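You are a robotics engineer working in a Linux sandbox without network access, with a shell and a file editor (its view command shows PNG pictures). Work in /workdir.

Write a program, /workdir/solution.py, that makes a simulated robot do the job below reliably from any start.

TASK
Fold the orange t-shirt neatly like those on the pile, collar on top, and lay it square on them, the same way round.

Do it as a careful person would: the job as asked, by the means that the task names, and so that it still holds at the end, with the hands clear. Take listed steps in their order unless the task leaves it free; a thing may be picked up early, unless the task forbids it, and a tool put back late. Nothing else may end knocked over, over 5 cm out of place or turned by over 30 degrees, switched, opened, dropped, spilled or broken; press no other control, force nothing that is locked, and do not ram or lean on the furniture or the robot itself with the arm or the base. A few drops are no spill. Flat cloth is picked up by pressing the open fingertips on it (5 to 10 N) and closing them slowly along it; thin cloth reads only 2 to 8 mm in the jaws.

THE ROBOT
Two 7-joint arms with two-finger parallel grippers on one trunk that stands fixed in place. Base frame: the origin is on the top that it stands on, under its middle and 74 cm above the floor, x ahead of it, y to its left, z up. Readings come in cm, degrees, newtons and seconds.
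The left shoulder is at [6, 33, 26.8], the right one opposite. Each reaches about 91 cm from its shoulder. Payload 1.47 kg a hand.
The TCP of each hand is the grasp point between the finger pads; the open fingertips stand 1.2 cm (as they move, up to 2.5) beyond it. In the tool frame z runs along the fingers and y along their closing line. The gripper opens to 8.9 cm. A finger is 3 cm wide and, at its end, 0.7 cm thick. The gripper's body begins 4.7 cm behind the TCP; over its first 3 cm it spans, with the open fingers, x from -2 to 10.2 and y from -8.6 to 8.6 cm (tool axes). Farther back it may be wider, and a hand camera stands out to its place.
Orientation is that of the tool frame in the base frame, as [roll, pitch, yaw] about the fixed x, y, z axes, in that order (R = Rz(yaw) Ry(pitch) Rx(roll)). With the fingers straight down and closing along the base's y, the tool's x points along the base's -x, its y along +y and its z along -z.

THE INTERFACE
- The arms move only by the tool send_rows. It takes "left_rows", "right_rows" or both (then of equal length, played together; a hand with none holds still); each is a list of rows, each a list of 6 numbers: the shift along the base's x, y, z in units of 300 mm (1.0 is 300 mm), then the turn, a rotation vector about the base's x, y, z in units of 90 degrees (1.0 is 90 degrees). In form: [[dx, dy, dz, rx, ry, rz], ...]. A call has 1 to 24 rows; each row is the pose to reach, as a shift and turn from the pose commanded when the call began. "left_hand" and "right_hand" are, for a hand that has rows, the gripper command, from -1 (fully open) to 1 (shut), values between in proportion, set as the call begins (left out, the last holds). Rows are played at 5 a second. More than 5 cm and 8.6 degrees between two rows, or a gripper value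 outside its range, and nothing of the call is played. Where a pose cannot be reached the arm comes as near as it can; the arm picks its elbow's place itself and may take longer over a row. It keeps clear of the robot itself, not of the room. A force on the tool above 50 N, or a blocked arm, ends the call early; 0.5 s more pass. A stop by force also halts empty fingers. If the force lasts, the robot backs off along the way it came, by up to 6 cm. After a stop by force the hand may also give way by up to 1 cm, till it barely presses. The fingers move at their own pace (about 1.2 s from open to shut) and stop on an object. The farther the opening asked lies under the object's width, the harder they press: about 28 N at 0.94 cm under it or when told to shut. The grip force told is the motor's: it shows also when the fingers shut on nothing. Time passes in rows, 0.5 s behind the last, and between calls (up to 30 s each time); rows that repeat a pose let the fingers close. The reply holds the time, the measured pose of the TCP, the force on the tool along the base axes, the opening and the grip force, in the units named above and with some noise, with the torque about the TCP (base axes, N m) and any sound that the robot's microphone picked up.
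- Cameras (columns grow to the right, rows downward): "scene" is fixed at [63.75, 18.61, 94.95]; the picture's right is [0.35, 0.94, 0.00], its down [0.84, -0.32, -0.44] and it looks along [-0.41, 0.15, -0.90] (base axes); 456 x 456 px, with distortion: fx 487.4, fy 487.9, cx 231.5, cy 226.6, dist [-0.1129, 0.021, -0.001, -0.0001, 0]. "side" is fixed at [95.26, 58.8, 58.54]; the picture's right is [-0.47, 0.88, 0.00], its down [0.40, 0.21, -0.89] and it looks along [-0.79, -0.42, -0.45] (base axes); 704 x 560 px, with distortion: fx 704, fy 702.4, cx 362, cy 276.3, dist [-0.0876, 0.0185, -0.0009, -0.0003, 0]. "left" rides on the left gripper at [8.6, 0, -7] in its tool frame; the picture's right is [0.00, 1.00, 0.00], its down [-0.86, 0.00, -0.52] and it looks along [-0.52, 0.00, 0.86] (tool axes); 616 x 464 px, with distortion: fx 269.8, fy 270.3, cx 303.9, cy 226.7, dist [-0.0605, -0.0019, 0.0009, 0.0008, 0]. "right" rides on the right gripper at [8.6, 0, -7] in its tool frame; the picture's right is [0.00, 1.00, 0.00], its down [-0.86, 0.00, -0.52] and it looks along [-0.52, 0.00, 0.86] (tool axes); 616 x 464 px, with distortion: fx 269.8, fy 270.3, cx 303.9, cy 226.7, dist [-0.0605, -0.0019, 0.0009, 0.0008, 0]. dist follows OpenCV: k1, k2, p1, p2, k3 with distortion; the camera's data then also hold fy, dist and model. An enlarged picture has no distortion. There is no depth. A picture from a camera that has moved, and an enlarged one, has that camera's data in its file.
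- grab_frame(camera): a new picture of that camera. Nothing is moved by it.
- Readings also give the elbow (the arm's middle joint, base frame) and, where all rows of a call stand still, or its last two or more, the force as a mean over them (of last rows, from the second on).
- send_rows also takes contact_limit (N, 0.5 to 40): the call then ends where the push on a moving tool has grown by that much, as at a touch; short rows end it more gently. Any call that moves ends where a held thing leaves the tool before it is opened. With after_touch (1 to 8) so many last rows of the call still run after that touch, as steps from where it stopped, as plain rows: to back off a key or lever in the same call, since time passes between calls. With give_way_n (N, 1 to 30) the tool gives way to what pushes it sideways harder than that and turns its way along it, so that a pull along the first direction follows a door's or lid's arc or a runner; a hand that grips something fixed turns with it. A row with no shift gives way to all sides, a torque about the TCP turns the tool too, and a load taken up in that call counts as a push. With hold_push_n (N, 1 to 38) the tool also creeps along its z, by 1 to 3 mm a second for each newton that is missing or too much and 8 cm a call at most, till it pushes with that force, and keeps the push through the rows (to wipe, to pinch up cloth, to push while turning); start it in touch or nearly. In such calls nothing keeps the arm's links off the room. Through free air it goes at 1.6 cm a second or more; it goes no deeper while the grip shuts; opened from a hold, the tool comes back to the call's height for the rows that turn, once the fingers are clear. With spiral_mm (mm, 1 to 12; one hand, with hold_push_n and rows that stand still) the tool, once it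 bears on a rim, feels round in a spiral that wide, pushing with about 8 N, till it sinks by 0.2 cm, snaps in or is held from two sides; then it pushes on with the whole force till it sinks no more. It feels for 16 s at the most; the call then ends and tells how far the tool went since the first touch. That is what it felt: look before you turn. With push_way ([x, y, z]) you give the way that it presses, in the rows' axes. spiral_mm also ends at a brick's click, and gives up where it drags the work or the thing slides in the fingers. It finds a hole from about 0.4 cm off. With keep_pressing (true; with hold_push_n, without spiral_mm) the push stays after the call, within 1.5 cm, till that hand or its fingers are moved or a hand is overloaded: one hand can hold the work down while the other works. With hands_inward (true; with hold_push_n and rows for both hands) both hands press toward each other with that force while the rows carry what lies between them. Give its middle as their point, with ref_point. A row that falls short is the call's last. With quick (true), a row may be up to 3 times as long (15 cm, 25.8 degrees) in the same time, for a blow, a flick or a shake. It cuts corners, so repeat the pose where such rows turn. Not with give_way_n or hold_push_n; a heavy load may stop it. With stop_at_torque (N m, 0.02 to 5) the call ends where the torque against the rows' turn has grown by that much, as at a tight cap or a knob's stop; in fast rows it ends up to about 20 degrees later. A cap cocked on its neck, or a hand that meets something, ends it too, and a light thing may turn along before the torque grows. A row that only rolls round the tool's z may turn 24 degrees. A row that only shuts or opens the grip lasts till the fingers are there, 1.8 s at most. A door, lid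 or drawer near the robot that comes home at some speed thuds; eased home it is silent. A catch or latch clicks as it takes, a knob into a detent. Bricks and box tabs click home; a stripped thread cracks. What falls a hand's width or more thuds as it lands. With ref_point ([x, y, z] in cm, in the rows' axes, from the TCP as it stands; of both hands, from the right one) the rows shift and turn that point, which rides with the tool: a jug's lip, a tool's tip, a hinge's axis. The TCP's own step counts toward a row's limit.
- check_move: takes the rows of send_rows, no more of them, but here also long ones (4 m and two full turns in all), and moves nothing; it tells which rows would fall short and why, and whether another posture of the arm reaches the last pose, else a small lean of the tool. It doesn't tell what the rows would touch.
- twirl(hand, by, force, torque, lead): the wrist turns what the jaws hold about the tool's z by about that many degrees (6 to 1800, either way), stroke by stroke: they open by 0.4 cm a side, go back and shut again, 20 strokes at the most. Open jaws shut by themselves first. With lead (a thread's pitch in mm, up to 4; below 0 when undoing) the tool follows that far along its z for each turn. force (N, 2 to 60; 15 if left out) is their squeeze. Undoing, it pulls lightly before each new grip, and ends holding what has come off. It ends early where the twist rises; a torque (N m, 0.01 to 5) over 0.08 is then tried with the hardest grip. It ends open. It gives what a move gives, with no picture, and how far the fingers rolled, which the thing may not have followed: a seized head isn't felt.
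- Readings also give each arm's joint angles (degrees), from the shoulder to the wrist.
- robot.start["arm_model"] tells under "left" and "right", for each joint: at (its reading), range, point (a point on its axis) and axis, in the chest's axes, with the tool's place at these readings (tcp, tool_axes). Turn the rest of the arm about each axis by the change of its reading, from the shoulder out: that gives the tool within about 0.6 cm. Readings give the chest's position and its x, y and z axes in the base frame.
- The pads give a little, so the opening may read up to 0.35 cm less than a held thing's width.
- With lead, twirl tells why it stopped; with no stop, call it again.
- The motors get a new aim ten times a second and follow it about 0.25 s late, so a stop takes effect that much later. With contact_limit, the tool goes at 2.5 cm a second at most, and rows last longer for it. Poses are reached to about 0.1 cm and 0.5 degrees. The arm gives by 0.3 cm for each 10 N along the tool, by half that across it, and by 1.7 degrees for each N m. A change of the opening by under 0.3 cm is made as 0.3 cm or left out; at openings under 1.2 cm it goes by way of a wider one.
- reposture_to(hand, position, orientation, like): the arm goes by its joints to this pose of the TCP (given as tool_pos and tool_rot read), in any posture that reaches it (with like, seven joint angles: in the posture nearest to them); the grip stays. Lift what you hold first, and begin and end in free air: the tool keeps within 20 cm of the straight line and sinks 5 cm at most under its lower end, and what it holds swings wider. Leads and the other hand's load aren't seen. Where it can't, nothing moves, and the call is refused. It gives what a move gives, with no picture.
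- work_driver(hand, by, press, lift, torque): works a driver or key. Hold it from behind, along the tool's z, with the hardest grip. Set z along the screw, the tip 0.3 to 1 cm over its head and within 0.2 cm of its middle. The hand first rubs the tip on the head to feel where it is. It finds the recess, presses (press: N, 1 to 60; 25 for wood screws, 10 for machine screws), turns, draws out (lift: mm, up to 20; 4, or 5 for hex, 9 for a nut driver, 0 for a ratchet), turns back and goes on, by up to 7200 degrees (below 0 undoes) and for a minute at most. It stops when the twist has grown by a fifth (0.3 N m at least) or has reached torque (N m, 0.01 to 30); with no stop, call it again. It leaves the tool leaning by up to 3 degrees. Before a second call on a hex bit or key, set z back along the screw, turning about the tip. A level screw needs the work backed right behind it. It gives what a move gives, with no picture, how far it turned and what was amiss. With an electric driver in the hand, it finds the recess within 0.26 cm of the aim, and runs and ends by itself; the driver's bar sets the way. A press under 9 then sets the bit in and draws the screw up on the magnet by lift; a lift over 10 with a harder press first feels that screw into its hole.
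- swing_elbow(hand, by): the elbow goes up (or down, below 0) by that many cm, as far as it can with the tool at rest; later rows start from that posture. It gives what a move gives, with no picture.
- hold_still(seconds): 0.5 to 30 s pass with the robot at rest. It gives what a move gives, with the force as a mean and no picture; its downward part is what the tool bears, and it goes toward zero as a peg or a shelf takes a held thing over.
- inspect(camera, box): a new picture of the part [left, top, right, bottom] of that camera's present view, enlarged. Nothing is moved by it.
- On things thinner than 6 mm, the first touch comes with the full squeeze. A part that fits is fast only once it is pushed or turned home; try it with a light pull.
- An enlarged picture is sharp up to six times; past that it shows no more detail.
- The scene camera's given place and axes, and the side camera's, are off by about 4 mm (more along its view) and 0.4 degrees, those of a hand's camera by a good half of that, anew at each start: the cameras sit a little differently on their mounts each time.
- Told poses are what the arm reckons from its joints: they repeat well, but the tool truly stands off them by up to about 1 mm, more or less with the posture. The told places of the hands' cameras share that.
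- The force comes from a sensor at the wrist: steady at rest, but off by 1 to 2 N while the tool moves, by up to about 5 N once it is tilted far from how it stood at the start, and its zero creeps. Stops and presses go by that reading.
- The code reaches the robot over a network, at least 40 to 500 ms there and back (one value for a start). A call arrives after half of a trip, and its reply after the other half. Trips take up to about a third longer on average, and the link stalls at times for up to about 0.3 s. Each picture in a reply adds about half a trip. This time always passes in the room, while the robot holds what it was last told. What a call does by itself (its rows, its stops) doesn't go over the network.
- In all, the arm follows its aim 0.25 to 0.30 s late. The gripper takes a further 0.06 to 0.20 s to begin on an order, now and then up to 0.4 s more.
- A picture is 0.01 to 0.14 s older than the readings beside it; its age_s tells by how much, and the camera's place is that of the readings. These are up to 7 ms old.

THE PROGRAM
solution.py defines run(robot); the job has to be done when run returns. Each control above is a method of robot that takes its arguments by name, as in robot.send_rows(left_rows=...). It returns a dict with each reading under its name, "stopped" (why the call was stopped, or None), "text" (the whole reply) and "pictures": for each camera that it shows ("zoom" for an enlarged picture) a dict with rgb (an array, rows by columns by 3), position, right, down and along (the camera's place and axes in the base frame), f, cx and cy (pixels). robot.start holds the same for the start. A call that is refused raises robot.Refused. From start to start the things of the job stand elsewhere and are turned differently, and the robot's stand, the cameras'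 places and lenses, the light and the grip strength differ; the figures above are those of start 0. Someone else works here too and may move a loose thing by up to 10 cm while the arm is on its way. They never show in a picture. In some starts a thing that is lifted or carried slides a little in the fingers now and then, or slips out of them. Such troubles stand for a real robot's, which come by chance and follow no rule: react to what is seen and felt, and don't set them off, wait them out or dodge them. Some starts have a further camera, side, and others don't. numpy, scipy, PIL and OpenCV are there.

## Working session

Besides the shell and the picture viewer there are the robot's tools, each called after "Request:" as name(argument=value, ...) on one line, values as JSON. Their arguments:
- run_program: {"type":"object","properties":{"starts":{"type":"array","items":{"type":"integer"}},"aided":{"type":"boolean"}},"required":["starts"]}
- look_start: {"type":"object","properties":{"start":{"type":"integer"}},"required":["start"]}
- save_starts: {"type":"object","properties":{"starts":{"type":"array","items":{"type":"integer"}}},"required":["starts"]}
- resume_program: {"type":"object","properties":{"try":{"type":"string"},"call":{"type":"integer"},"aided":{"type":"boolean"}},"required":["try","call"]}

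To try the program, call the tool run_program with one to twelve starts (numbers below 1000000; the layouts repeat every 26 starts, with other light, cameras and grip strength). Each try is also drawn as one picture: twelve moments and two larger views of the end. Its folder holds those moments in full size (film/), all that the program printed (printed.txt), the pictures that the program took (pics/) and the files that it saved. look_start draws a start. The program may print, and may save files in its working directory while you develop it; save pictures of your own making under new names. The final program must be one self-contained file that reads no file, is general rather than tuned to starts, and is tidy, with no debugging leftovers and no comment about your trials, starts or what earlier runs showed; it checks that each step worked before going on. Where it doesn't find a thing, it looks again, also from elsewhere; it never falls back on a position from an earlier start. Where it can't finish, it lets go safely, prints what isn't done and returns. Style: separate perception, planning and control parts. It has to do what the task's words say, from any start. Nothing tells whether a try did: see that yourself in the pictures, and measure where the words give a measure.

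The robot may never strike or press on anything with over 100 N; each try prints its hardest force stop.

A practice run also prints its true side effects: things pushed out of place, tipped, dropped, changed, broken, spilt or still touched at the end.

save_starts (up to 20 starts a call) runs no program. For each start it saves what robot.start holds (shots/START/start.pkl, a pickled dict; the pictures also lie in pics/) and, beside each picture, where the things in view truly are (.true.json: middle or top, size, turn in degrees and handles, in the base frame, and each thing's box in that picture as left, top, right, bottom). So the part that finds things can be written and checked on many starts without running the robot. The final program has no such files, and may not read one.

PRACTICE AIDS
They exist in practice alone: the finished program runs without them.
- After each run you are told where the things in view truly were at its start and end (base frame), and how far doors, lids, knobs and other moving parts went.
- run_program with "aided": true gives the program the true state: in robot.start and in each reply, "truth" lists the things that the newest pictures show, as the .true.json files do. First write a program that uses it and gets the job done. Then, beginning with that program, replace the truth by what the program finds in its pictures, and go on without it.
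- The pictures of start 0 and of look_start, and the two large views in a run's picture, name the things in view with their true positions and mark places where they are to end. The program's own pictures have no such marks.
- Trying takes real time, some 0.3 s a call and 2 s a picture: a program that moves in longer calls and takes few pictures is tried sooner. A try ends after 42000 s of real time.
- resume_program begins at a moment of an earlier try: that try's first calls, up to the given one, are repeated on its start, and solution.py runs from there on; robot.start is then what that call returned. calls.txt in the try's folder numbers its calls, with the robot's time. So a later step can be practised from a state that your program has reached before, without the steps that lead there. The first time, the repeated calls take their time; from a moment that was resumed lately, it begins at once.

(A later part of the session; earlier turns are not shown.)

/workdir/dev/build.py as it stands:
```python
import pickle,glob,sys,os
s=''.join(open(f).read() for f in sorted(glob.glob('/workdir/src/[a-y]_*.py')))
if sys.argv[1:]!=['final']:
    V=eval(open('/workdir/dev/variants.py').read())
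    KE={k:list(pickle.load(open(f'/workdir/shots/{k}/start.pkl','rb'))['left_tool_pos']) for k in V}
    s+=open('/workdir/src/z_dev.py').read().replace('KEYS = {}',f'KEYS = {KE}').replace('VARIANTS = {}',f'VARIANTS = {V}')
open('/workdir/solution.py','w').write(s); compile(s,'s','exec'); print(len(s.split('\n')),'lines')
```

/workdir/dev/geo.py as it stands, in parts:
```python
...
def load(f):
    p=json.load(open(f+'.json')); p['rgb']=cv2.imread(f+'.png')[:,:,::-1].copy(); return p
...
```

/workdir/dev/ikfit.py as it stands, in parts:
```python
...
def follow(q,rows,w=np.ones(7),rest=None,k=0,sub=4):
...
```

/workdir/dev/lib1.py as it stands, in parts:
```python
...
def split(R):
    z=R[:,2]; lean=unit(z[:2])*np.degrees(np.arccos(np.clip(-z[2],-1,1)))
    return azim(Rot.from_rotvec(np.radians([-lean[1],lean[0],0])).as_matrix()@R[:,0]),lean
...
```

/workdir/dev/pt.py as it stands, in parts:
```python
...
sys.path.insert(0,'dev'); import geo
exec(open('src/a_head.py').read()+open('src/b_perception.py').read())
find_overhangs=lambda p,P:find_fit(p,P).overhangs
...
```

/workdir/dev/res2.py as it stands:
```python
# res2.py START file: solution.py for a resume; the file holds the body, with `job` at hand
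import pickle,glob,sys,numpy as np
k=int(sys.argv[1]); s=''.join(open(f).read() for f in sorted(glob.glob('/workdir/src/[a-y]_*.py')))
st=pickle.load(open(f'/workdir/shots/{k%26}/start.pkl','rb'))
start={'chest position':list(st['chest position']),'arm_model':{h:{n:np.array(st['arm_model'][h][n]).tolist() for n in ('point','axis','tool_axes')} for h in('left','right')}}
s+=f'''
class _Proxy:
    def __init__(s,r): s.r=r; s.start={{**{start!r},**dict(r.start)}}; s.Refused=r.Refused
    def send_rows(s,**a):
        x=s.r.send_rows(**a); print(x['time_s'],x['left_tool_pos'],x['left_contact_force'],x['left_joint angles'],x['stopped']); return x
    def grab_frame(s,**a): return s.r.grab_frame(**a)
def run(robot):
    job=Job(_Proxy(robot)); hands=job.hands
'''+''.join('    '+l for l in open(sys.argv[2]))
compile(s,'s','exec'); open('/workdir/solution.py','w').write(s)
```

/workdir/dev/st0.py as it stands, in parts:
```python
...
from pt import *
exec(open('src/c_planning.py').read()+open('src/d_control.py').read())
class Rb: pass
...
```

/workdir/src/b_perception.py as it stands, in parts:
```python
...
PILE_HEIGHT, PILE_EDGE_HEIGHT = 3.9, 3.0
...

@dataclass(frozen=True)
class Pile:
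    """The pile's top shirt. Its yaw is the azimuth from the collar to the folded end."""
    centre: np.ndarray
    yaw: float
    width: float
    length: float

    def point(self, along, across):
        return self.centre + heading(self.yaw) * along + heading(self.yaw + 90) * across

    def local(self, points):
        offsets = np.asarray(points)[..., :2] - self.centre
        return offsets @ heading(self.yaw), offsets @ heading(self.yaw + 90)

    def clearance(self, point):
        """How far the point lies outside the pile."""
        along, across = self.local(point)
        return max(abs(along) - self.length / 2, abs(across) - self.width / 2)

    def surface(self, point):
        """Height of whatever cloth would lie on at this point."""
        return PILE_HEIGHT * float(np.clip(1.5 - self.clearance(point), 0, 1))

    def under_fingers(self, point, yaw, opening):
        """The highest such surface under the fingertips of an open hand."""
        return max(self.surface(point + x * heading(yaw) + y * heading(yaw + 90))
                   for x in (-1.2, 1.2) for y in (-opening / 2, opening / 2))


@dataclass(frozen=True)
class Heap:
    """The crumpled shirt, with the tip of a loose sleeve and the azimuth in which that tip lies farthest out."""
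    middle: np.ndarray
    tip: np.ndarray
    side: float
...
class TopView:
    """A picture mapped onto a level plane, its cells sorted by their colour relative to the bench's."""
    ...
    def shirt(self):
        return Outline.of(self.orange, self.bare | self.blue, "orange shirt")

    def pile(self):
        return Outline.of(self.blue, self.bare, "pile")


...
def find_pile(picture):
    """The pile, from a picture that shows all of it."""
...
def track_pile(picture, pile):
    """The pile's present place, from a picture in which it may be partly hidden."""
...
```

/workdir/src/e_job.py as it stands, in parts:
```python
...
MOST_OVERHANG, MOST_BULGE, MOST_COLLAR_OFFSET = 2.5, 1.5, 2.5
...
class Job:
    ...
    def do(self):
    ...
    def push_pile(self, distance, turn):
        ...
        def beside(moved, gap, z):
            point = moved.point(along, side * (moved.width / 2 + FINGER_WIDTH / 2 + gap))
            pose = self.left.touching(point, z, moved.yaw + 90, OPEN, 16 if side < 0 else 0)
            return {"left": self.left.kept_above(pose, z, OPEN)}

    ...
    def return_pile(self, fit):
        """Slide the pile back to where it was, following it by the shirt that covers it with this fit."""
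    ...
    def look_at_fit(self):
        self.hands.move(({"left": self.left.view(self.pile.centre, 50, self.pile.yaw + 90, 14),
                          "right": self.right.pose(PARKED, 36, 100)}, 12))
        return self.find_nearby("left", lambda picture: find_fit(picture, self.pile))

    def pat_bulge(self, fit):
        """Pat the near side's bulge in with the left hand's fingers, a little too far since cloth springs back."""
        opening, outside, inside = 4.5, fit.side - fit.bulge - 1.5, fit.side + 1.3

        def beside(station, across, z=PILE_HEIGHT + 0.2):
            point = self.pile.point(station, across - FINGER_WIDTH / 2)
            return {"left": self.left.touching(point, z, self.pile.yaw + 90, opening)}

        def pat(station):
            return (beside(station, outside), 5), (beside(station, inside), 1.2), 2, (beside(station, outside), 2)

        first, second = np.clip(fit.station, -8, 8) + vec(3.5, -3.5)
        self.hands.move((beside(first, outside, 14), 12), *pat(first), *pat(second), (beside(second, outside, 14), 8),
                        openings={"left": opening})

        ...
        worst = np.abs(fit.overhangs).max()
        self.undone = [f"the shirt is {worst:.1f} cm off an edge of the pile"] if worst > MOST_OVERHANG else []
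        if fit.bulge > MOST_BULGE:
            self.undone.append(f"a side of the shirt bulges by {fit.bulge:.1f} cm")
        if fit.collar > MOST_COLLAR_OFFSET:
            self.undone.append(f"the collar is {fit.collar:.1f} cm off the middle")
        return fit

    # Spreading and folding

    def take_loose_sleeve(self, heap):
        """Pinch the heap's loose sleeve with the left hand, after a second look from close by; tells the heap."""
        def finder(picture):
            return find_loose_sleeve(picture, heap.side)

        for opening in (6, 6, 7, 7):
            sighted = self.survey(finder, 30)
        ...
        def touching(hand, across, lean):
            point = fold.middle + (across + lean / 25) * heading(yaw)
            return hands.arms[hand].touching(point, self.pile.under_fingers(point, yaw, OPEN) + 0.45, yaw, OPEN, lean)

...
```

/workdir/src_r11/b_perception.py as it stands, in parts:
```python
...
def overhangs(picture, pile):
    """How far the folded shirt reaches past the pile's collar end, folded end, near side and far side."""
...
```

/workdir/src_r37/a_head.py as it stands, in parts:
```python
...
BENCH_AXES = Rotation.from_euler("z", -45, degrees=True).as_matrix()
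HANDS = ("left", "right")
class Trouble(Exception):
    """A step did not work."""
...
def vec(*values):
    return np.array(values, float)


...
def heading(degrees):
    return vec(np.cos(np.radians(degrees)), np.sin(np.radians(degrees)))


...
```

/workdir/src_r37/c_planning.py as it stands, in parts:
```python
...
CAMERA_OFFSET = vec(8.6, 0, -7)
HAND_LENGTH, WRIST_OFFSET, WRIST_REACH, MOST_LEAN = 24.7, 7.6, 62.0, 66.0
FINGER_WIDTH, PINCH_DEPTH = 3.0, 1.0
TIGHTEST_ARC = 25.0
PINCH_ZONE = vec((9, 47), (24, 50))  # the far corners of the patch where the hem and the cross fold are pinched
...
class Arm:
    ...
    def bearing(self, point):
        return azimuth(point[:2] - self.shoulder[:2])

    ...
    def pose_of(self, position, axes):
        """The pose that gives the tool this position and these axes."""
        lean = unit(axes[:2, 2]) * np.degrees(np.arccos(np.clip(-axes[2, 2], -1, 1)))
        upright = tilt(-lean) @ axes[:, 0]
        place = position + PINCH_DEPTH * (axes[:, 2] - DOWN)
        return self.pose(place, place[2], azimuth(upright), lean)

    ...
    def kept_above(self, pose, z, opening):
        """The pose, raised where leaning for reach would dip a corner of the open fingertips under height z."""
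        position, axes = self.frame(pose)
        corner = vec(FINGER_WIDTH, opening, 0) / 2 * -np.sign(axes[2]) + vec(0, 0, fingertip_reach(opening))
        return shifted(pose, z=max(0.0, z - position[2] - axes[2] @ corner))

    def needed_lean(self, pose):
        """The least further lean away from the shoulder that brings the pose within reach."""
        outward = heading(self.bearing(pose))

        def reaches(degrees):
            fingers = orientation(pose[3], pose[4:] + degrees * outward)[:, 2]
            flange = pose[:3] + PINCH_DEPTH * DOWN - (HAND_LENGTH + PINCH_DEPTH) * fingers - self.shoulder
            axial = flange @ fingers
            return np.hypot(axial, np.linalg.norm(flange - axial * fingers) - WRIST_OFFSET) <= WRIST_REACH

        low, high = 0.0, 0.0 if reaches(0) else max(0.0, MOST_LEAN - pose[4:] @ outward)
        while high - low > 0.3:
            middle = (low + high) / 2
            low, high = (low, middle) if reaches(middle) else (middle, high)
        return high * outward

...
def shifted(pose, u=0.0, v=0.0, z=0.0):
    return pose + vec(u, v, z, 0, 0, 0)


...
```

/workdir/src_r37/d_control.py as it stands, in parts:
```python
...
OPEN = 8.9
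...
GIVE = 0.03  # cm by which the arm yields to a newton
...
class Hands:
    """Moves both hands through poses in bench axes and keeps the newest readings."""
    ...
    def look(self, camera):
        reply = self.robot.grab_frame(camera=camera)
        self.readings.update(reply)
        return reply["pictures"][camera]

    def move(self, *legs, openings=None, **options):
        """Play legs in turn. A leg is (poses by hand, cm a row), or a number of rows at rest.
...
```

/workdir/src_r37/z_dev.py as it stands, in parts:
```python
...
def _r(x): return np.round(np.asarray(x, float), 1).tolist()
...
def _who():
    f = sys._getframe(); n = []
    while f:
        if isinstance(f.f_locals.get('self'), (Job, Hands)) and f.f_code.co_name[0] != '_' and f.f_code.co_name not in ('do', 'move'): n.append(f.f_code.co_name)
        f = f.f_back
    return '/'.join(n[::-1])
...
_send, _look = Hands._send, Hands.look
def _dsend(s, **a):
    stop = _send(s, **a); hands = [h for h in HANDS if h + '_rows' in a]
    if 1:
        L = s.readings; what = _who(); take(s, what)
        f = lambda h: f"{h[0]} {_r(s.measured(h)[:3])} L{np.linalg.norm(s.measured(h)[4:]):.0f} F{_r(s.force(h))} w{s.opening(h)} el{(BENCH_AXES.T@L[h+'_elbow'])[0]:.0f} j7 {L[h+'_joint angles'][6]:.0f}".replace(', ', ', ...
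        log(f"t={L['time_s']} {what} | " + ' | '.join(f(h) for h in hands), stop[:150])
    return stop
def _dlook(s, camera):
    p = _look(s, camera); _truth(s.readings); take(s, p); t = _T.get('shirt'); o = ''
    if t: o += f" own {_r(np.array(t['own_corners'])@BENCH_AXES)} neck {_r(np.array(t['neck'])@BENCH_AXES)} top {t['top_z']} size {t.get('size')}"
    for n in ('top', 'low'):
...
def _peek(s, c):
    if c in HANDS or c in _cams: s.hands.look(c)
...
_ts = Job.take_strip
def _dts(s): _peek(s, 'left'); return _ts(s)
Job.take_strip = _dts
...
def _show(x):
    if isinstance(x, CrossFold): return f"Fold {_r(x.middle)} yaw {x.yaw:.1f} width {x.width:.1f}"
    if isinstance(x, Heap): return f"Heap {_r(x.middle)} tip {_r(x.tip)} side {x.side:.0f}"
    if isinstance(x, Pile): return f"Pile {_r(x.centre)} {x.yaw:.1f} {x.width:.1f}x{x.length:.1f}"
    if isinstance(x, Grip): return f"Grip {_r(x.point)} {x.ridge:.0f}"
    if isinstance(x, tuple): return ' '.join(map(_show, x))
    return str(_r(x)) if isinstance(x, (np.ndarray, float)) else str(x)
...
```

```bash
cd /workdir && cat > dev/wall.py <<'E'
# replays recorded tries through a joint model; prints the left elbow's least clearance to the wall by step
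import sys; sys.path.insert(0,'dev')
import pickle,numpy as np,kin,glob,geo,os,collections
from multiprocessing import Pool
from scipy.spatial.transform import Rotation as Rot
SRC=os.environ.get('SRC','src')
exec(''.join(open(f).read() for f in sorted(glob.glob(SRC+'/[a-y]_*.py'))))
import ikfit
B=BENCH_AXES; WALL=-45.6
def gap(e,a):
    s=np.sqrt(1-a[0]**2); return min(e[0]+7.5*a[0]-4.4*s,e[0]-6.5*a[0]-4.8*s)-WALL
def who():
    f=sys._getframe(); n=[]
    while f:
        if isinstance(f.f_locals.get('self'),Job) and f.f_code.co_name not in('do','find','find_nearby','pinch') and f.f_code.co_name[0]!='<': n.append(f.f_code.co_name)
        f=f.f_back
    return '/'.join(n[::-1][:1]+n[:1]) if len(n)>1 else n[0]
class Mock:
    class Refused(Exception): pass
    def __init__(s,d,k):
        s.start=pickle.load(open(f'shots/{k}/start.pkl','rb')); s.L={n:v for n,v in s.start.items() if n.startswith(('left','right'))}
        s.files=[f for f in sorted(glob.glob(d+'/pics/*.png')) if '/000_' not in f]; s.i=0; s.out={}; s.cam={}; s.trace=[]
    def send_rows(s,**a):
        for h in HANDS:
            if h+'_hand' in a:
                w=(1-a[h+'_hand'])/2*8.9; s.L[h+'_grip_width']=w if w>.1 else .6
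            if h+'_rows' not in a: continue
            row=np.array(a[h+'_rows'][-1]); R=Rot.from_rotvec(row[3:]*90,degrees=True)*Rot.from_euler('xyz',s.L[h+'_tool_rot'],degrees=True)
            p0=np.array(s.L[h+'_tool_pos']); s.L[h+'_tool_pos']=p0+30*row[:3]; s.L[h+'_tool_rot']=R.as_euler('xyz',degrees=True)
            if h=='left':
                o=ikfit.follow(s.L['left_joint angles'],a['left_rows'],sub=2); s.L['left_joint angles']=o[-1][0]; s.L['left_elbow']=B@o[-1][1]
                g=[gap(e,ax) for _,e,ax in o]; i=int(np.argmin(g)); w=who(); rec=(g[i],np.round((p0+30*np.array(a['left_rows'][i][:3]))@B).tolist(),np.round(o[i][0]).tolist())
                s.trace.append((w,)+rec)
                if g[i]<s.out.get(w,(99,))[0]: s.out[w]=rec
        return dict(s.L,stopped=None)
    def grab_frame(s,camera):
        R=Rot.from_euler('xyz',s.L[camera+'_tool_rot'],degrees=True); c=s.L[camera+'_tool_pos']+R.apply(CAMERA_OFFSET)
        cand=[(i,f) for i,f in enumerate(s.files) if camera in f and i>=s.i]
        if not cand: cand=[(i,f) for i,f in enumerate(s.files) if camera in f][-1:]
        import json; i,f=min(cand,key=lambda x:np.linalg.norm(json.load(open(x[1][:-3]+'json'))['position']-c)+.8*x[0]); s.i=i+1
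        return dict(s.L,pictures={camera:geo.load(f[:-4])})
def press(s,poses,opening,newtons,approach=()):
    ab=lambda g:{h:shifted(p,z=g) for h,p in poses.items()}
    s.move(*approach,(ab(7),12),(ab(1.5),6),(ab(-GIVE*newtons),2),openings=dict.fromkeys(poses,opening))
Hands.press=press
_m=Hands.measured
def measured(s,h):
    if h=='left': return _m(s,h)
    axes=Rot.from_euler('xyz',s.readings[h+'_tool_rot'],degrees=True).as_matrix(); return s.arms[h].pose_of(B.T@s.readings[h+'_tool_pos'],B.T@axes)
Hands.measured=measured
def one(a):
    d,k=a; m=Mock(d,k); j=Job(m); err=''
    try: j.do()
    except Trouble as e: err=str(e)
    return d,k,m.out,err,m.trace
if __name__=='__main__':
    ds=[d for d in sorted(glob.glob('runs/03[367]_*')+glob.glob('runs/04*')) if '42652' not in d and len(glob.glob(d+'/pics/*_right.png'))>3]
    jobs=[(d,int(d.split('start')[1])%26) for d in ds]
    if len(sys.argv)>1: jobs+=[(d,k) for d in ds for k in map(int,sys.argv[1:])]
    R=Pool(os.cpu_count()).map(one,jobs); pickle.dump(R,open('out/wall.pk','wb'))
    by=collections.defaultdict(list)
    for d,k,out,err,_ in R:
        if err: print(d,k,err)
        for w,rec in out.items(): by[w].append((round(rec[0],1),d[14:],k)+rec[1:])
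    for w,v in by.items():
        v.sort(); print(f'{w:34s} n{len(v)} median {v[len(v)//2][0]:5.1f} least',[x[0] for x in v[:5]],v[0][1:])
E
nproc; time OMP_NUM_THREADS=1 python3 dev/wall.py
```

```text
2
runs/037_start98817 17 the pile does not slide back
fetch_pile/survey                  n35 median  14.1 least [np.float64(7.2), np.float64(7.6), np.float64(11.5), np.float64(11.6), np.float64(11.6)] ('71512', 12, [6.0, 59.0, 46.0], [58.0, -34.0, -46.0, 101.0, -18.0, 90.0, -45.0])
fetch_pile/push_pile               n35 median  18.0 least [np.float64(5.3), np.float64(8.6), np.float64(17.2), np.float64(17.2), np.float64(17.3)] ('71512', 12, [8.0, 53.0, 40.0], [42.0, -37.0, -28.0, 120.0, -16.0, 80.0, 2.0])
take_sleeves/survey                n35 median  14.1 least [np.float64(9.6), np.float64(11.5), np.float64(11.6), np.float64(11.6), np.float64(12.2)] ('71512', 12, [5.0, 59.0, 49.0], [32.0, -24.0, -33.0, 97.0, -3.0, 90.0, -37.0])
take_sleeves/take_loose_sleeve     n35 median  14.4 least [np.float64(8.6), np.float64(10.5), np.float64(11.9), np.float64(12.0), np.float64(12.2)] ('71512', 12, [9.0, 52.0, 44.0], [29.0, -29.0, -20.0, 111.0, -4.0, 85.0, -13.0])
take_sleeves/lift_sleeve           n35 median  22.9 least [np.float64(16.3), np.float64(17.7), np.float64(17.7), np.float64(20.2), np.float64(20.4)] ('96214', 14, [18.0, 38.0, 29.0], [19.0, -19.0, 9.0, 126.0, 3.0, 73.0, 15.0])
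spread_hem                         n35 median  11.3 least [np.float64(8.2), np.float64(8.2), np.float64(8.3), np.float64(8.7), np.float64(8.8)] ('47856', 16, [12.0, 45.0, 29.0], [15.0, -34.0, -3.0, 141.0, 6.0, 62.0, -14.0])
spread_hem/take                    n35 median  19.9 least [np.float64(18.8), np.float64(18.8), np.float64(19.0), np.float64(19.1), np.float64(19.1)] ('47856', 16, [21.0, 42.0, 20.0], [21.0, -12.0, 4.0, 137.0, 5.0, 48.0, -17.0])
spread_shoulder                    n35 median  21.7 least [np.float64(18.1), np.float64(18.1), np.float64(18.6), np.float64(18.7), np.float64(18.7)] ('44740', 20, [9.0, 71.0, 30.0], [-70.0, 16.0, 66.0, 96.0, -15.0, 78.0, 44.0])
tuck_sides                         n35 median  19.6 least [np.float64(18.1), np.float64(18.2), np.float64(18.5), np.float64(18.6), np.float64(18.6)] ('44740', 20, [7.0, 72.0, 28.0], [-71.0, 13.0, 63.0, 101.0, -12.0, 74.0, 39.0])
take_strip                         n35 median  17.5 least [np.float64(14.9), np.float64(15.0), np.float64(15.1), np.float64(15.3), np.float64(15.3)] ('96214', 14, [12.0, 49.0, 24.0], [16.0, -18.0, -6.0, 134.0, -2.0, 64.0, 147.0])
lay_on_pile                        n35 median  12.1 least [np.float64(6.4), np.float64(7.6), np.float64(7.9), np.float64(9.6), np.float64(9.9)] ('75424', 24, [-5.0, 69.0, 37.0], [-115.0, 34.0, 113.0, 99.0, -31.0, 95.0, 60.0])
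square_up/look_at_fit              n35 median  13.8 least [np.float64(2.3), np.float64(4.6), np.float64(4.9), np.float64(6.2), np.float64(7.5)] ('98817', 17, [2.0, 48.0, 25.0], [37.0, -43.0, -27.0, 146.0, -24.0, 75.0, 89.0])
square_up/pat_bulge                n28 median   9.7 least [np.float64(-0.7), np.float64(1.7), np.float64(2.0), np.float64(3.8), np.float64(4.4)] ('98817', 17, [-1.0, 43.0, 17.0], [35.0, -51.0, -29.0, 163.0, -24.0, 66.0, 91.0])
return_pile/push_pile              n35 median  17.3 least [np.float64(-2.1), np.float64(5.1), np.float64(5.8), np.float64(9.3), np.float64(10.0)] ('98817', 17, [1.0, 48.0, 16.0], [-132.0, 56.0, 139.0, 165.0, -53.0, 63.0, 78.0])
return_pile/look_at_fit            n35 median  19.3 least [np.float64(8.6), np.float64(8.7), np.float64(10.2), np.float64(11.8), np.float64(12.0)] ('98817', 17, [5.0, 66.0, 24.0], [-129.0, 26.0, 124.0, 131.0, -35.0, 54.0, 47.0])
fetch_pile/take_loose_sleeve       n9 median  15.4 least [np.float64(15.1), np.float64(15.2), np.float64(15.2), np.float64(15.4), np.float64(15.4)] ('44740', 20, [7.0, 56.0, 41.0], [-16.0, -23.0, 6.0, 112.0, 11.0, 83.0, -30.0])
fetch_pile/lay_sleeve_aside        n9 median  24.4 least [np.float64(23.8), np.float64(23.9), np.float64(24.3), np.float64(24.3), np.float64(24.4)] ('74120', 20, [13.0, 50.0, 5.0], [-19.0, 4.0, 28.0, 146.0, -4.0, 30.0, 9.0])
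real	0m24.704s
user	0m39.050s
sys	0m3.297s
```

```bash
cd /workdir && python3 - <<'E'
import re
def sub(f,old,new):
    s=open(f).read(); assert s.count(old)==1,(f,old); open(f,'w').write(s.replace(old,new))
f='src/b_perception.py'; s=open(f).read(); i=s.index('@dataclass(frozen=True)\nclass Fit:')
tail=s[i:]; print(tail[-200:])
s=s[:i]+'''@dataclass(frozen=True)
class Side:
    """A long side of the folded shirt. Distances count outward from the pile's middle line."""
    sign: int  # -1 for the near side, 1 for the far one
    line: float  # where its straight part runs
    bulge: float  # how far it stands out from that line at most
    station: float  # where along the pile it does so


@dataclass(frozen=True)
class Fit:
    """How the folded shirt lies on the pile, in the pile's own axes."""
    overhangs: np.ndarray  # past the pile's collar end, folded end, near side and far side
    sides: tuple
    collar: float  # how far the collar lies from the shirt's middle line


def find_fit(picture, pile):
    outline = TopView(picture, PILE_HEIGHT + 1.7).shirt()
    along, across = pile.local(outline.points)
    halves = {sign: (sign * across > 0) & (np.abs(along) < pile.length / 2 - 3.5) for sign in (-1, 1)}
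    if outline.real.mean() < 0.85 or not all(half.any() for half in halves.values()):
        raise Trouble("the folded shirt is not wholly in view")

    def side(sign):
        out, stations = sign * across[halves[sign]], along[halves[sign]]
        line = np.percentile(out, 30)
        return Side(sign, line, out.max() - line, stations[out.argmax()])

    reach = vec(-along.min(), along.max(), -across.min(), across.max())
    offsets, quarter = across - (across.min() + across.max()) / 2, pile.width / 4
    tips = [offsets[np.where(np.abs(offsets - half) < quarter - 1, along, np.inf).argmin()]
            for half in (-quarter, quarter)]
    return Fit(reach - np.repeat([pile.length, pile.width], 2) / 2, (side(-1), side(1)), abs(np.mean(tips)))
'''
open(f,'w').write(s)
f='src/c_planning.py'
sub(f,'''    def needed_lean(self, pose):''','''    def kept_out(self, pose):
        """The pose, leaning toward the arm's base where the wrist would else come near it.

        A raised wrist near the base folds the elbow back toward the wall behind the bench.
        """
        outward = heading(self.bearing(pose))
        lack = np.interp(pose[2], *LEAST_RADIUS) - np.linalg.norm(pose[:2] - self.shoulder[:2])
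        excess = pose[4:] @ outward + np.degrees(np.arcsin(np.clip(lack / HAND_LENGTH, -1, 0.7)))
        return np.r_[pose[:4], pose[4:] - max(0.0, excess) * outward]

    def needed_lean(self, pose):''')
sub(f,'''FINGER_WIDTH, PINCH_DEPTH = 3.0, 1.0
''','''LEAST_RADIUS = (2, 16), (28, 37)  # heights of the TCP, and how far the flange keeps from the arm's base at them
FINGER_WIDTH, PINCH_DEPTH = 3.0, 1.0
''')
f='src/e_job.py'
sub(f,'''self.left.kept_above(pose, z, OPEN)}''','''self.left.kept_above(self.left.kept_out(pose), z, OPEN)}''')
s=open(f).read(); i=s.index('    def pat_bulge'); j=s.index('    # Spreading and folding')
s=s[:i]+'''    def pat_side(self, side):
        """Pat a side in with the left hand's fingers, a little too far since cloth springs back."""
        opening, outside, inside = 4.5, side.line + side.bulge + 1.5, side.line - 1.3

        def beside(station, out, z=PILE_HEIGHT + 0.2):
            point = self.pile.point(station, side.sign * (out + FINGER_WIDTH / 2))
            pose = self.left.touching(point, z, self.pile.yaw + 90, opening)
            return {"left": self.left.kept_above(self.left.kept_out(pose), z, opening)}

        def pat(station):
            return (beside(station, outside), 5), (beside(station, inside), 1.2), 2, (beside(station, outside), 2)

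        first, second = np.clip(side.station, -8, 8) + vec(3.5, -3.5)
        self.hands.move((beside(first, outside, 14), 12), *pat(first), *pat(second), (beside(second, outside, 14), 8),
                        openings={"left": opening})

    def square_up(self):
        """Check how the folded shirt lies and pat in what sticks out; tells its fit."""
        self.undone = ["the shirt is not patted square"]
        fit = self.look_at_fit()
        for _ in range(2):
            untidy = [side for side, overhang in zip(fit.sides, fit.overhangs[2:])
                      if side.bulge > 0.85 * MOST_BULGE or overhang > 0.75 * MOST_OVERHANG]
            if not untidy:
                break
            for side in untidy:
                self.pat_side(side)
            fit = self.look_at_fit()
        flaws = ((np.abs(fit.overhangs).max(), MOST_OVERHANG, "the shirt is {:.1f} cm off an edge of the pile"),
                 (max(side.bulge for side in fit.sides), MOST_BULGE, "a side of the shirt bulges by {:.1f} cm"),
                 (fit.collar, MOST_COLLAR_OFFSET, "the collar is {:.1f} cm off the middle"))
        self.undone = [text.format(size) for size, limit, text in flaws if size > limit]
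        return fit

'''+s[j:]
open(f,'w').write(s)
E
cat >> dev/wall.py <<'E'
E
sed -i 's/by\[w\].append((round(rec\[0\],1)/by[w].append((round(float(rec[0]),1)/' dev/wall.py
OMP_NUM_THREADS=1 python3 dev/wall.py | grep -v "spread\|tuck\|take_\|aside"
cat > dev/fits.py <<'E'
import sys; sys.path.insert(0,'dev')
exec(open('dev/wall.py').read().split("if __name__")[0])
_l=Job.look_at_fit
def l(s):
    f=_l(s); s.fits=getattr(s,'fits',[])+[f]; return f
Job.look_at_fit=l
for d in sorted(glob.glob(sys.argv[1])):
    if '42652' in d: continue
    fs=sorted(glob.glob(d+'/pics/*.png')); fs=[f for f in fs if '/000_' not in f]; i=max(n for n,f in enumerate(fs) if 'right' in f)
    P=find_pile(geo.load(fs[0][:-4])); P0=P
    for f in fs[2:i]:
        if 'left' in f and np.linalg.norm(np.array(geo.load(f[:-4])['position'])@B-[11,60,58])<1:
            try: P=track_pile(geo.load(f[:-4]),P)
            except Trouble: pass
    try: P=track_pile(geo.load(fs[i+1][:-4]),P)
    except Trouble: pass
    o=[]
    for f in fs[i+2:-1] or fs[i+2:]:
        t=find_fit(geo.load(f[:-4]),P); o.append(' '.join('%s o%.1f b%.1f@%.0f'%(n,v,s.bulge,s.station) for n,v,s in zip('NF',t.overhangs[2:],t.sides)))
    print(d[14:],' -> '.join(o))
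E
python3 dev/fits.py 'runs/03[367]_*'
```

```text
f in (-quarter, quarter)]
    return Fit(reach - np.repeat([pile.length, pile.width], 2) / 2, side, side - across[near].min(),
               along[near][across[near].argmin()], abs(np.mean(tips)))



runs/033_start39543 23 the pile does not slide back
runs/036_start75424 24 the pile does not slide back
runs/036_start76700 0 the pile does not slide back
runs/037_start94911 11 the pile does not slide back
runs/037_start96214 14 the pile does not slide back
runs/037_start97515 15 the pile does not slide back
runs/037_start98817 17 the pile does not slide back
fetch_pile/survey                  n35 median  14.1 least [7.2, 7.6, 11.5, 11.6, 11.6] ('71512', 12, [6.0, 59.0, 46.0], [58.0, -34.0, -46.0, 101.0, -18.0, 90.0, -45.0])
fetch_pile/push_pile               n35 median  18.0 least [5.9, 9.5, 17.2, 17.2, 17.3] ('71512', 12, [7.0, 54.0, 42.0], [44.0, -36.0, -31.0, 115.0, -16.0, 83.0, -4.0])
lay_on_pile                        n35 median  11.7 least [-1.8, 6.4, 7.6, 7.9, 9.5] ('70202', 2, [-14.0, 62.0, 37.0], [-112.0, 72.0, 136.0, 112.0, -51.0, 121.0, 82.0])
square_up/look_at_fit              n35 median  17.0 least [9.7, 10.5, 10.9, 11.1, 11.8] ('70202', 2, [4.0, 49.0, 34.0], [-83.0, 56.0, 129.0, 116.0, -42.0, 116.0, 113.0])
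square_up/pat_side                 n28 median  16.0 least [1.6, 8.4, 10.4, 11.1, 11.3] ('70202', 2, [-2.0, 44.0, 7.0], [-100.0, 71.0, 101.0, 153.0, -58.0, 89.0, 113.0])
return_pile/push_pile              n35 median  16.7 least [-2.3, 9.4, 10.0, 10.8, 11.3] ('75424', 24, [10.0, 64.0, 33.0], [-350.0, -483.0, -48.0, 116.0, 229.0, 587.0, 142.0])
return_pile/look_at_fit            n35 median  19.3 least [8.7, 10.9, 11.1, 11.5, 11.7] ('70202', 2, [9.0, 53.0, 33.0], [-81.0, 63.0, 130.0, 120.0, -55.0, 107.0, 99.0])
36409 N o2.2 b2.2@-9 F o0.1 b0.6@-5 -> N o-0.5 b0.8@-10 F o1.8 b0.9@-9
37450 N o1.9 b1.9@-10 F o1.0 b1.1@-11 -> N o0.7 b0.7@-10 F o1.1 b1.2@-12
38497 N o0.7 b0.8@-7 F o-0.3 b0.7@-10
39543 N o1.6 b2.0@-9 F o0.9 b1.4@-4 -> N o-0.3 b0.5@1 F o0.9 b1.4@-3
40560 N o1.0 b1.2@-6 F o-0.1 b0.3@-3
41621 N o1.3 b1.7@-11 F o0.9 b0.7@-7 -> N o0.2 b0.7@-12 F o0.9 b0.7@-8
43704 N o0.8 b1.4@-9 F o-0.4 b0.5@-6 -> N o-0.2 b0.5@-9 F o-0.4 b0.6@-7
44740 N o2.3 b2.1@-10 F o-0.0 b0.8@-4 -> N o1.4 b1.2@-6 F o-0.0 b0.8@-4
45773 N o1.3 b0.7@-8 F o0.4 b1.0@-2
46805 N o0.6 b0.9@-3 F o0.9 b1.0@-2
47856 N o0.5 b1.3@-10 F o0.3 b1.1@-6 -> N o-0.3 b0.5@-11 F o0.3 b1.0@-6
70202 N o1.3 b1.3@-10 F o-1.0 b0.5@1 -> N o0.2 b0.4@1 F o-1.0 b0.6@1
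71512 N o0.7 b1.4@-9 F o0.3 b0.8@-11 -> N o-0.4 b0.4@1 F o0.3 b0.8@-11
72809 N o0.7 b1.3@-12 F o0.3 b0.6@-9 -> N o-0.0 b0.6@-8 F o0.3 b0.5@-10
74120 N o1.7 b1.8@-10 F o0.1 b0.6@-3 -> N o0.1 b0.6@-12 F o0.1 b0.5@-4
75424 N o1.2 b1.4@-9 F o1.0 b0.4@-10 -> N o-0.3 b1.0@-6 F o2.4 b0.7@-10
76700 N o1.5 b1.4@-8 F o0.6 b1.5@-8 -> N o0.7 b0.7@-5 F o0.7 b1.6@-7
78005 N o1.9 b1.2@-11 F o0.1 b0.5@-7
79307 N o1.7 b1.1@-8 F o0.9 b1.2@-8
80613 N o2.5 b1.9@-8 F o-0.6 b0.3@-8 -> N o1.4 b1.1@-6 F o-0.2 b0.5@-8
81916 N o1.8 b1.8@-9 F o0.5 b1.1@-10 -> N o0.8 b0.8@-12 F o0.5 b1.1@-10
83221 N o1.2 b1.7@-8 F o-0.5 b0.8@-4 -> N o-0.0 b0.7@-9 F o-0.5 b0.8@-4
84525 N o0.2 b1.4@-6 F o0.8 b0.8@-9 -> N o-0.6 b0.9@-10 F o0.8 b0.8@-9
75424 N o2.0 b2.1@-8 F o-0.0 b0.7@3 -> N o1.1 b1.3@-13 F o-0.0 b0.7@3
85813 N o1.9 b1.7@-9 F o-0.9 b1.1@-13 -> N o0.9 b0.7@-11 F o-0.8 b1.0@-13
87101 N o1.0 b1.5@-8 F o1.8 b1.2@-13 -> N o-0.0 b0.6@-6 F o1.8 b1.2@-13
88403 N o1.6 b2.2@-12 F o0.5 b0.7@-6 -> N o0.2 b0.8@-12 F o0.4 b0.6@-7
89704 N o1.6 b1.8@-13 F o0.1 b0.8@-5 -> N o0.1 b1.0@-12 F o0.9 b1.2@-5
91006 N o0.9 b1.1@-8 F o-0.1 b0.4@-6
92308 N o1.3 b1.3@-7 F o0.0 b0.9@-7 -> N o0.4 b0.5@1 F o0.2 b0.9@-6
93610 N o2.3 b2.1@-6 F o0.7 b1.0@-6 -> N o0.9 b0.9@-4 F o0.7 b1.0@-6
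94911 N o1.8 b1.9@-9 F o1.3 b0.9@-5 -> N o0.4 b1.2@0 F o2.2 b1.2@-13
96214 N o1.1 b1.5@-10 F o0.4 b1.4@-7 -> N o0.1 b0.7@-6 F o0.6 b1.3@-8
97515 N o3.1 b2.8@-10 F o0.7 b1.0@-5 -> N o0.5 b1.1@-7 F o2.0 b1.3@-5
98817 N o1.3 b1.8@-11 F o-0.8 b0.5@3
```

```bash
cd /workdir && cat > dev/sq.py <<'E'
# resume build for squaring up and returning: sq.py RUNDIR ; prints the call to resume from
import sys,subprocess; sys.path.insert(0,'dev')
exec(open('dev/wall.py').read().split("if __name__")[0])
d='runs/'+sys.argv[1]
fs=sorted(glob.glob(d+'/pics/*.png')); fs=[f for f in fs if '/000_' not in f]; i=max(n for n,f in enumerate(fs) if 'right' in f)
P=find_pile(geo.load(fs[0][:-4])); P0=P
for f in fs[2:i]:
    if 'left' in f and np.linalg.norm(np.array(geo.load(f[:-4])['position'])@B-[11,60,58])<1:
        try: P=track_pile(geo.load(f[:-4]),P)
        except Trouble: pass
P=track_pile(geo.load(fs[i+1][:-4]),P)
grabs=[int(l.split()[0]) for l in open(d+'/calls.txt') if 'grab_frame' in l]
w=lambda P:f'Pile(vec({P.centre[0]:.2f},{P.centre[1]:.2f}),{P.yaw:.2f},{P.width:.2f},{P.length:.2f})'
open('dev/body6.py','w').write(f'''job.home={w(P0)}; job.pile={w(P)}
hands.robot.send_rows=robot.send_rows
snd=hands._send; look=job.look_at_fit
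def dsend(**a):
    stop=snd(**a); L=hands.readings; print(np.round(hands.measured('left')).astype(int).tolist(),'el%.0f'%(BENCH_AXES.T@L['left_elbow'])[0],[l for l in L['text'].split('\\n') if 'leant' in l or 'hardest' in l] or '',stop,end='; '); return stop
def dlook():
    f=look(); print('FIT',np.round(f.overhangs,1),[round(s.bulge,1) for s in f.sides]); return f
hands._send=dsend; job.look_at_fit=dlook
job.return_pile(job.square_up()); print(job.undone)
''')
subprocess.run(['python3','dev/res2.py',d.split('start')[1],'dev/body6.py']); print('call',grabs[i+2]-1)
E
python3 dev/sq.py 037_start94911; python3 dev/sq.py 036_start70202; python3 dev/sq.py 037_start98817
```

```text
call 50
call 53
call 50
```

Request:
resume_program(try="037_start98817", call=50)

```text
start 98817: the program ran to its end; ended at 148 s after 12 calls; force stops 0; side effects: none; picture: runs/040_start98817/film.png
truly, at the start (base frame, cm): orange t-shirt middle [36.9, 19.9, 2.8], its own corners (two of the hem, then the upper outer ends) [[46.3, 17.2, 0.1], [40.8, 27.4, 1.8], [50.4, 13.4, 0.1], [22.3, 14.5, 0.1]], the middle of its top edge [36.6, 35.9, 1.3], 18% lying open; folded t-shirt middle [58.1, 55.9, 2.9], turned 33.0 degrees; folded t-shirt middle [57.7, 57.4, 0.9], turned 30.0 degrees
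truly, at the end (base frame, cm): orange t-shirt middle [58.8, 54.0, 5.6], its own corners (two of the hem, then the upper outer ends) [[45.6, 60.9, 5.2], [54.5, 66.2, 5.0], [56.1, 61.0, 4.8], [56.7, 63.6, 7.7]], the middle of its top edge [46.9, 67.4, 4.1], 26% lying open; folded t-shirt middle [57.6, 55.6, 2.9], turned 39.0 degrees; folded t-shirt middle [57.3, 57.6, 0.9], turned 38.0 degrees
[6, 58, 41, 111, -5, 13] el-27  ; FIT [-0.1  0.9  1.3 -0.8] [np.float64(1.7), np.float64(0.5)]
[-2, 46, 7, 111, -9, -9] el-26  ; [-1, 43, 18, 111, -24, -20] el-24  ; [6, 58, 41, 111, -5, 13] el-27  ; FIT [-0.1  0.8 -0.1 -0.9] [np.float64(0.5), np.float64(0.5)]
[3, 45, 7, 111, -15, 7] el-22  ; [3, 45, 2, 111, -10, 12] el-18  ; [-8, 64, 2, 86, 1, 16] el-15  ; [-8, 64, 16, 86, -3, 4] el-23  ; [1, 74, 41, 86, 1, 14] el-19  ; FIT [-0.9  1.2 -0.2 -0.8] [np.float64(0.3), np.float64(0.6)]
[]
```

```bash
cd /workdir && python3 - <<'E'
f='src/z_dev.py'; s=open(f).read()
s=s.replace('''def _dsend(s, **a):
    stop = _send(s, **a); hands''','''_D = []
def _dsend(s, **a):
    import pickle
    q0 = list(s.readings['left_joint angles']); p0 = list(s.readings['left_tool_pos'])
    stop = _send(s, **a)
    msg = [l for l in s.readings['text'].split('\\n') if 'leant' in l or 'hardest' in l or 'struck' in l or 'thud' in l]
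    if msg and msg != _T.get('msg'): print(_who(), msg); _T['msg'] = msg
    _D.append(dict(who=_who(), q0=q0, p0=p0, rows=a.get('left_rows'), q1=list(s.readings['left_joint angles']), el=s.readings['left_elbow'], text=s.readings['text'])); pickle.dump(_D, open('dump.pk', 'wb'))
    hands''')
s=s.replace('''def _dts(s): _peek(s, 'left'); return _ts(s)''','''def _dts(s): return _ts(s)''')
s=s.replace('''    if isinstance(x, Grip):''','''    if isinstance(x, Fit): return f"Fit {_r(x.overhangs)} bulges {_r([t.bulge for t in x.sides])} collar {x.collar:.1f}"
    if isinstance(x, Grip):''')
open(f,'w').write(s)
E
python3 dev/build.py && python3 -c "import ast;ast.parse(open('solution.py').read())"; python3 -c "print([26*k+l for k,l in zip(range(4000,4600,50),(17,2,12,14,3,24,11,1,17,2,12,23))])"
```

```text
1104 lines
[104017, 105302, 106612, 107914, 109203, 110524, 111811, 113101, 114417, 115702, 117012, 118323]
```

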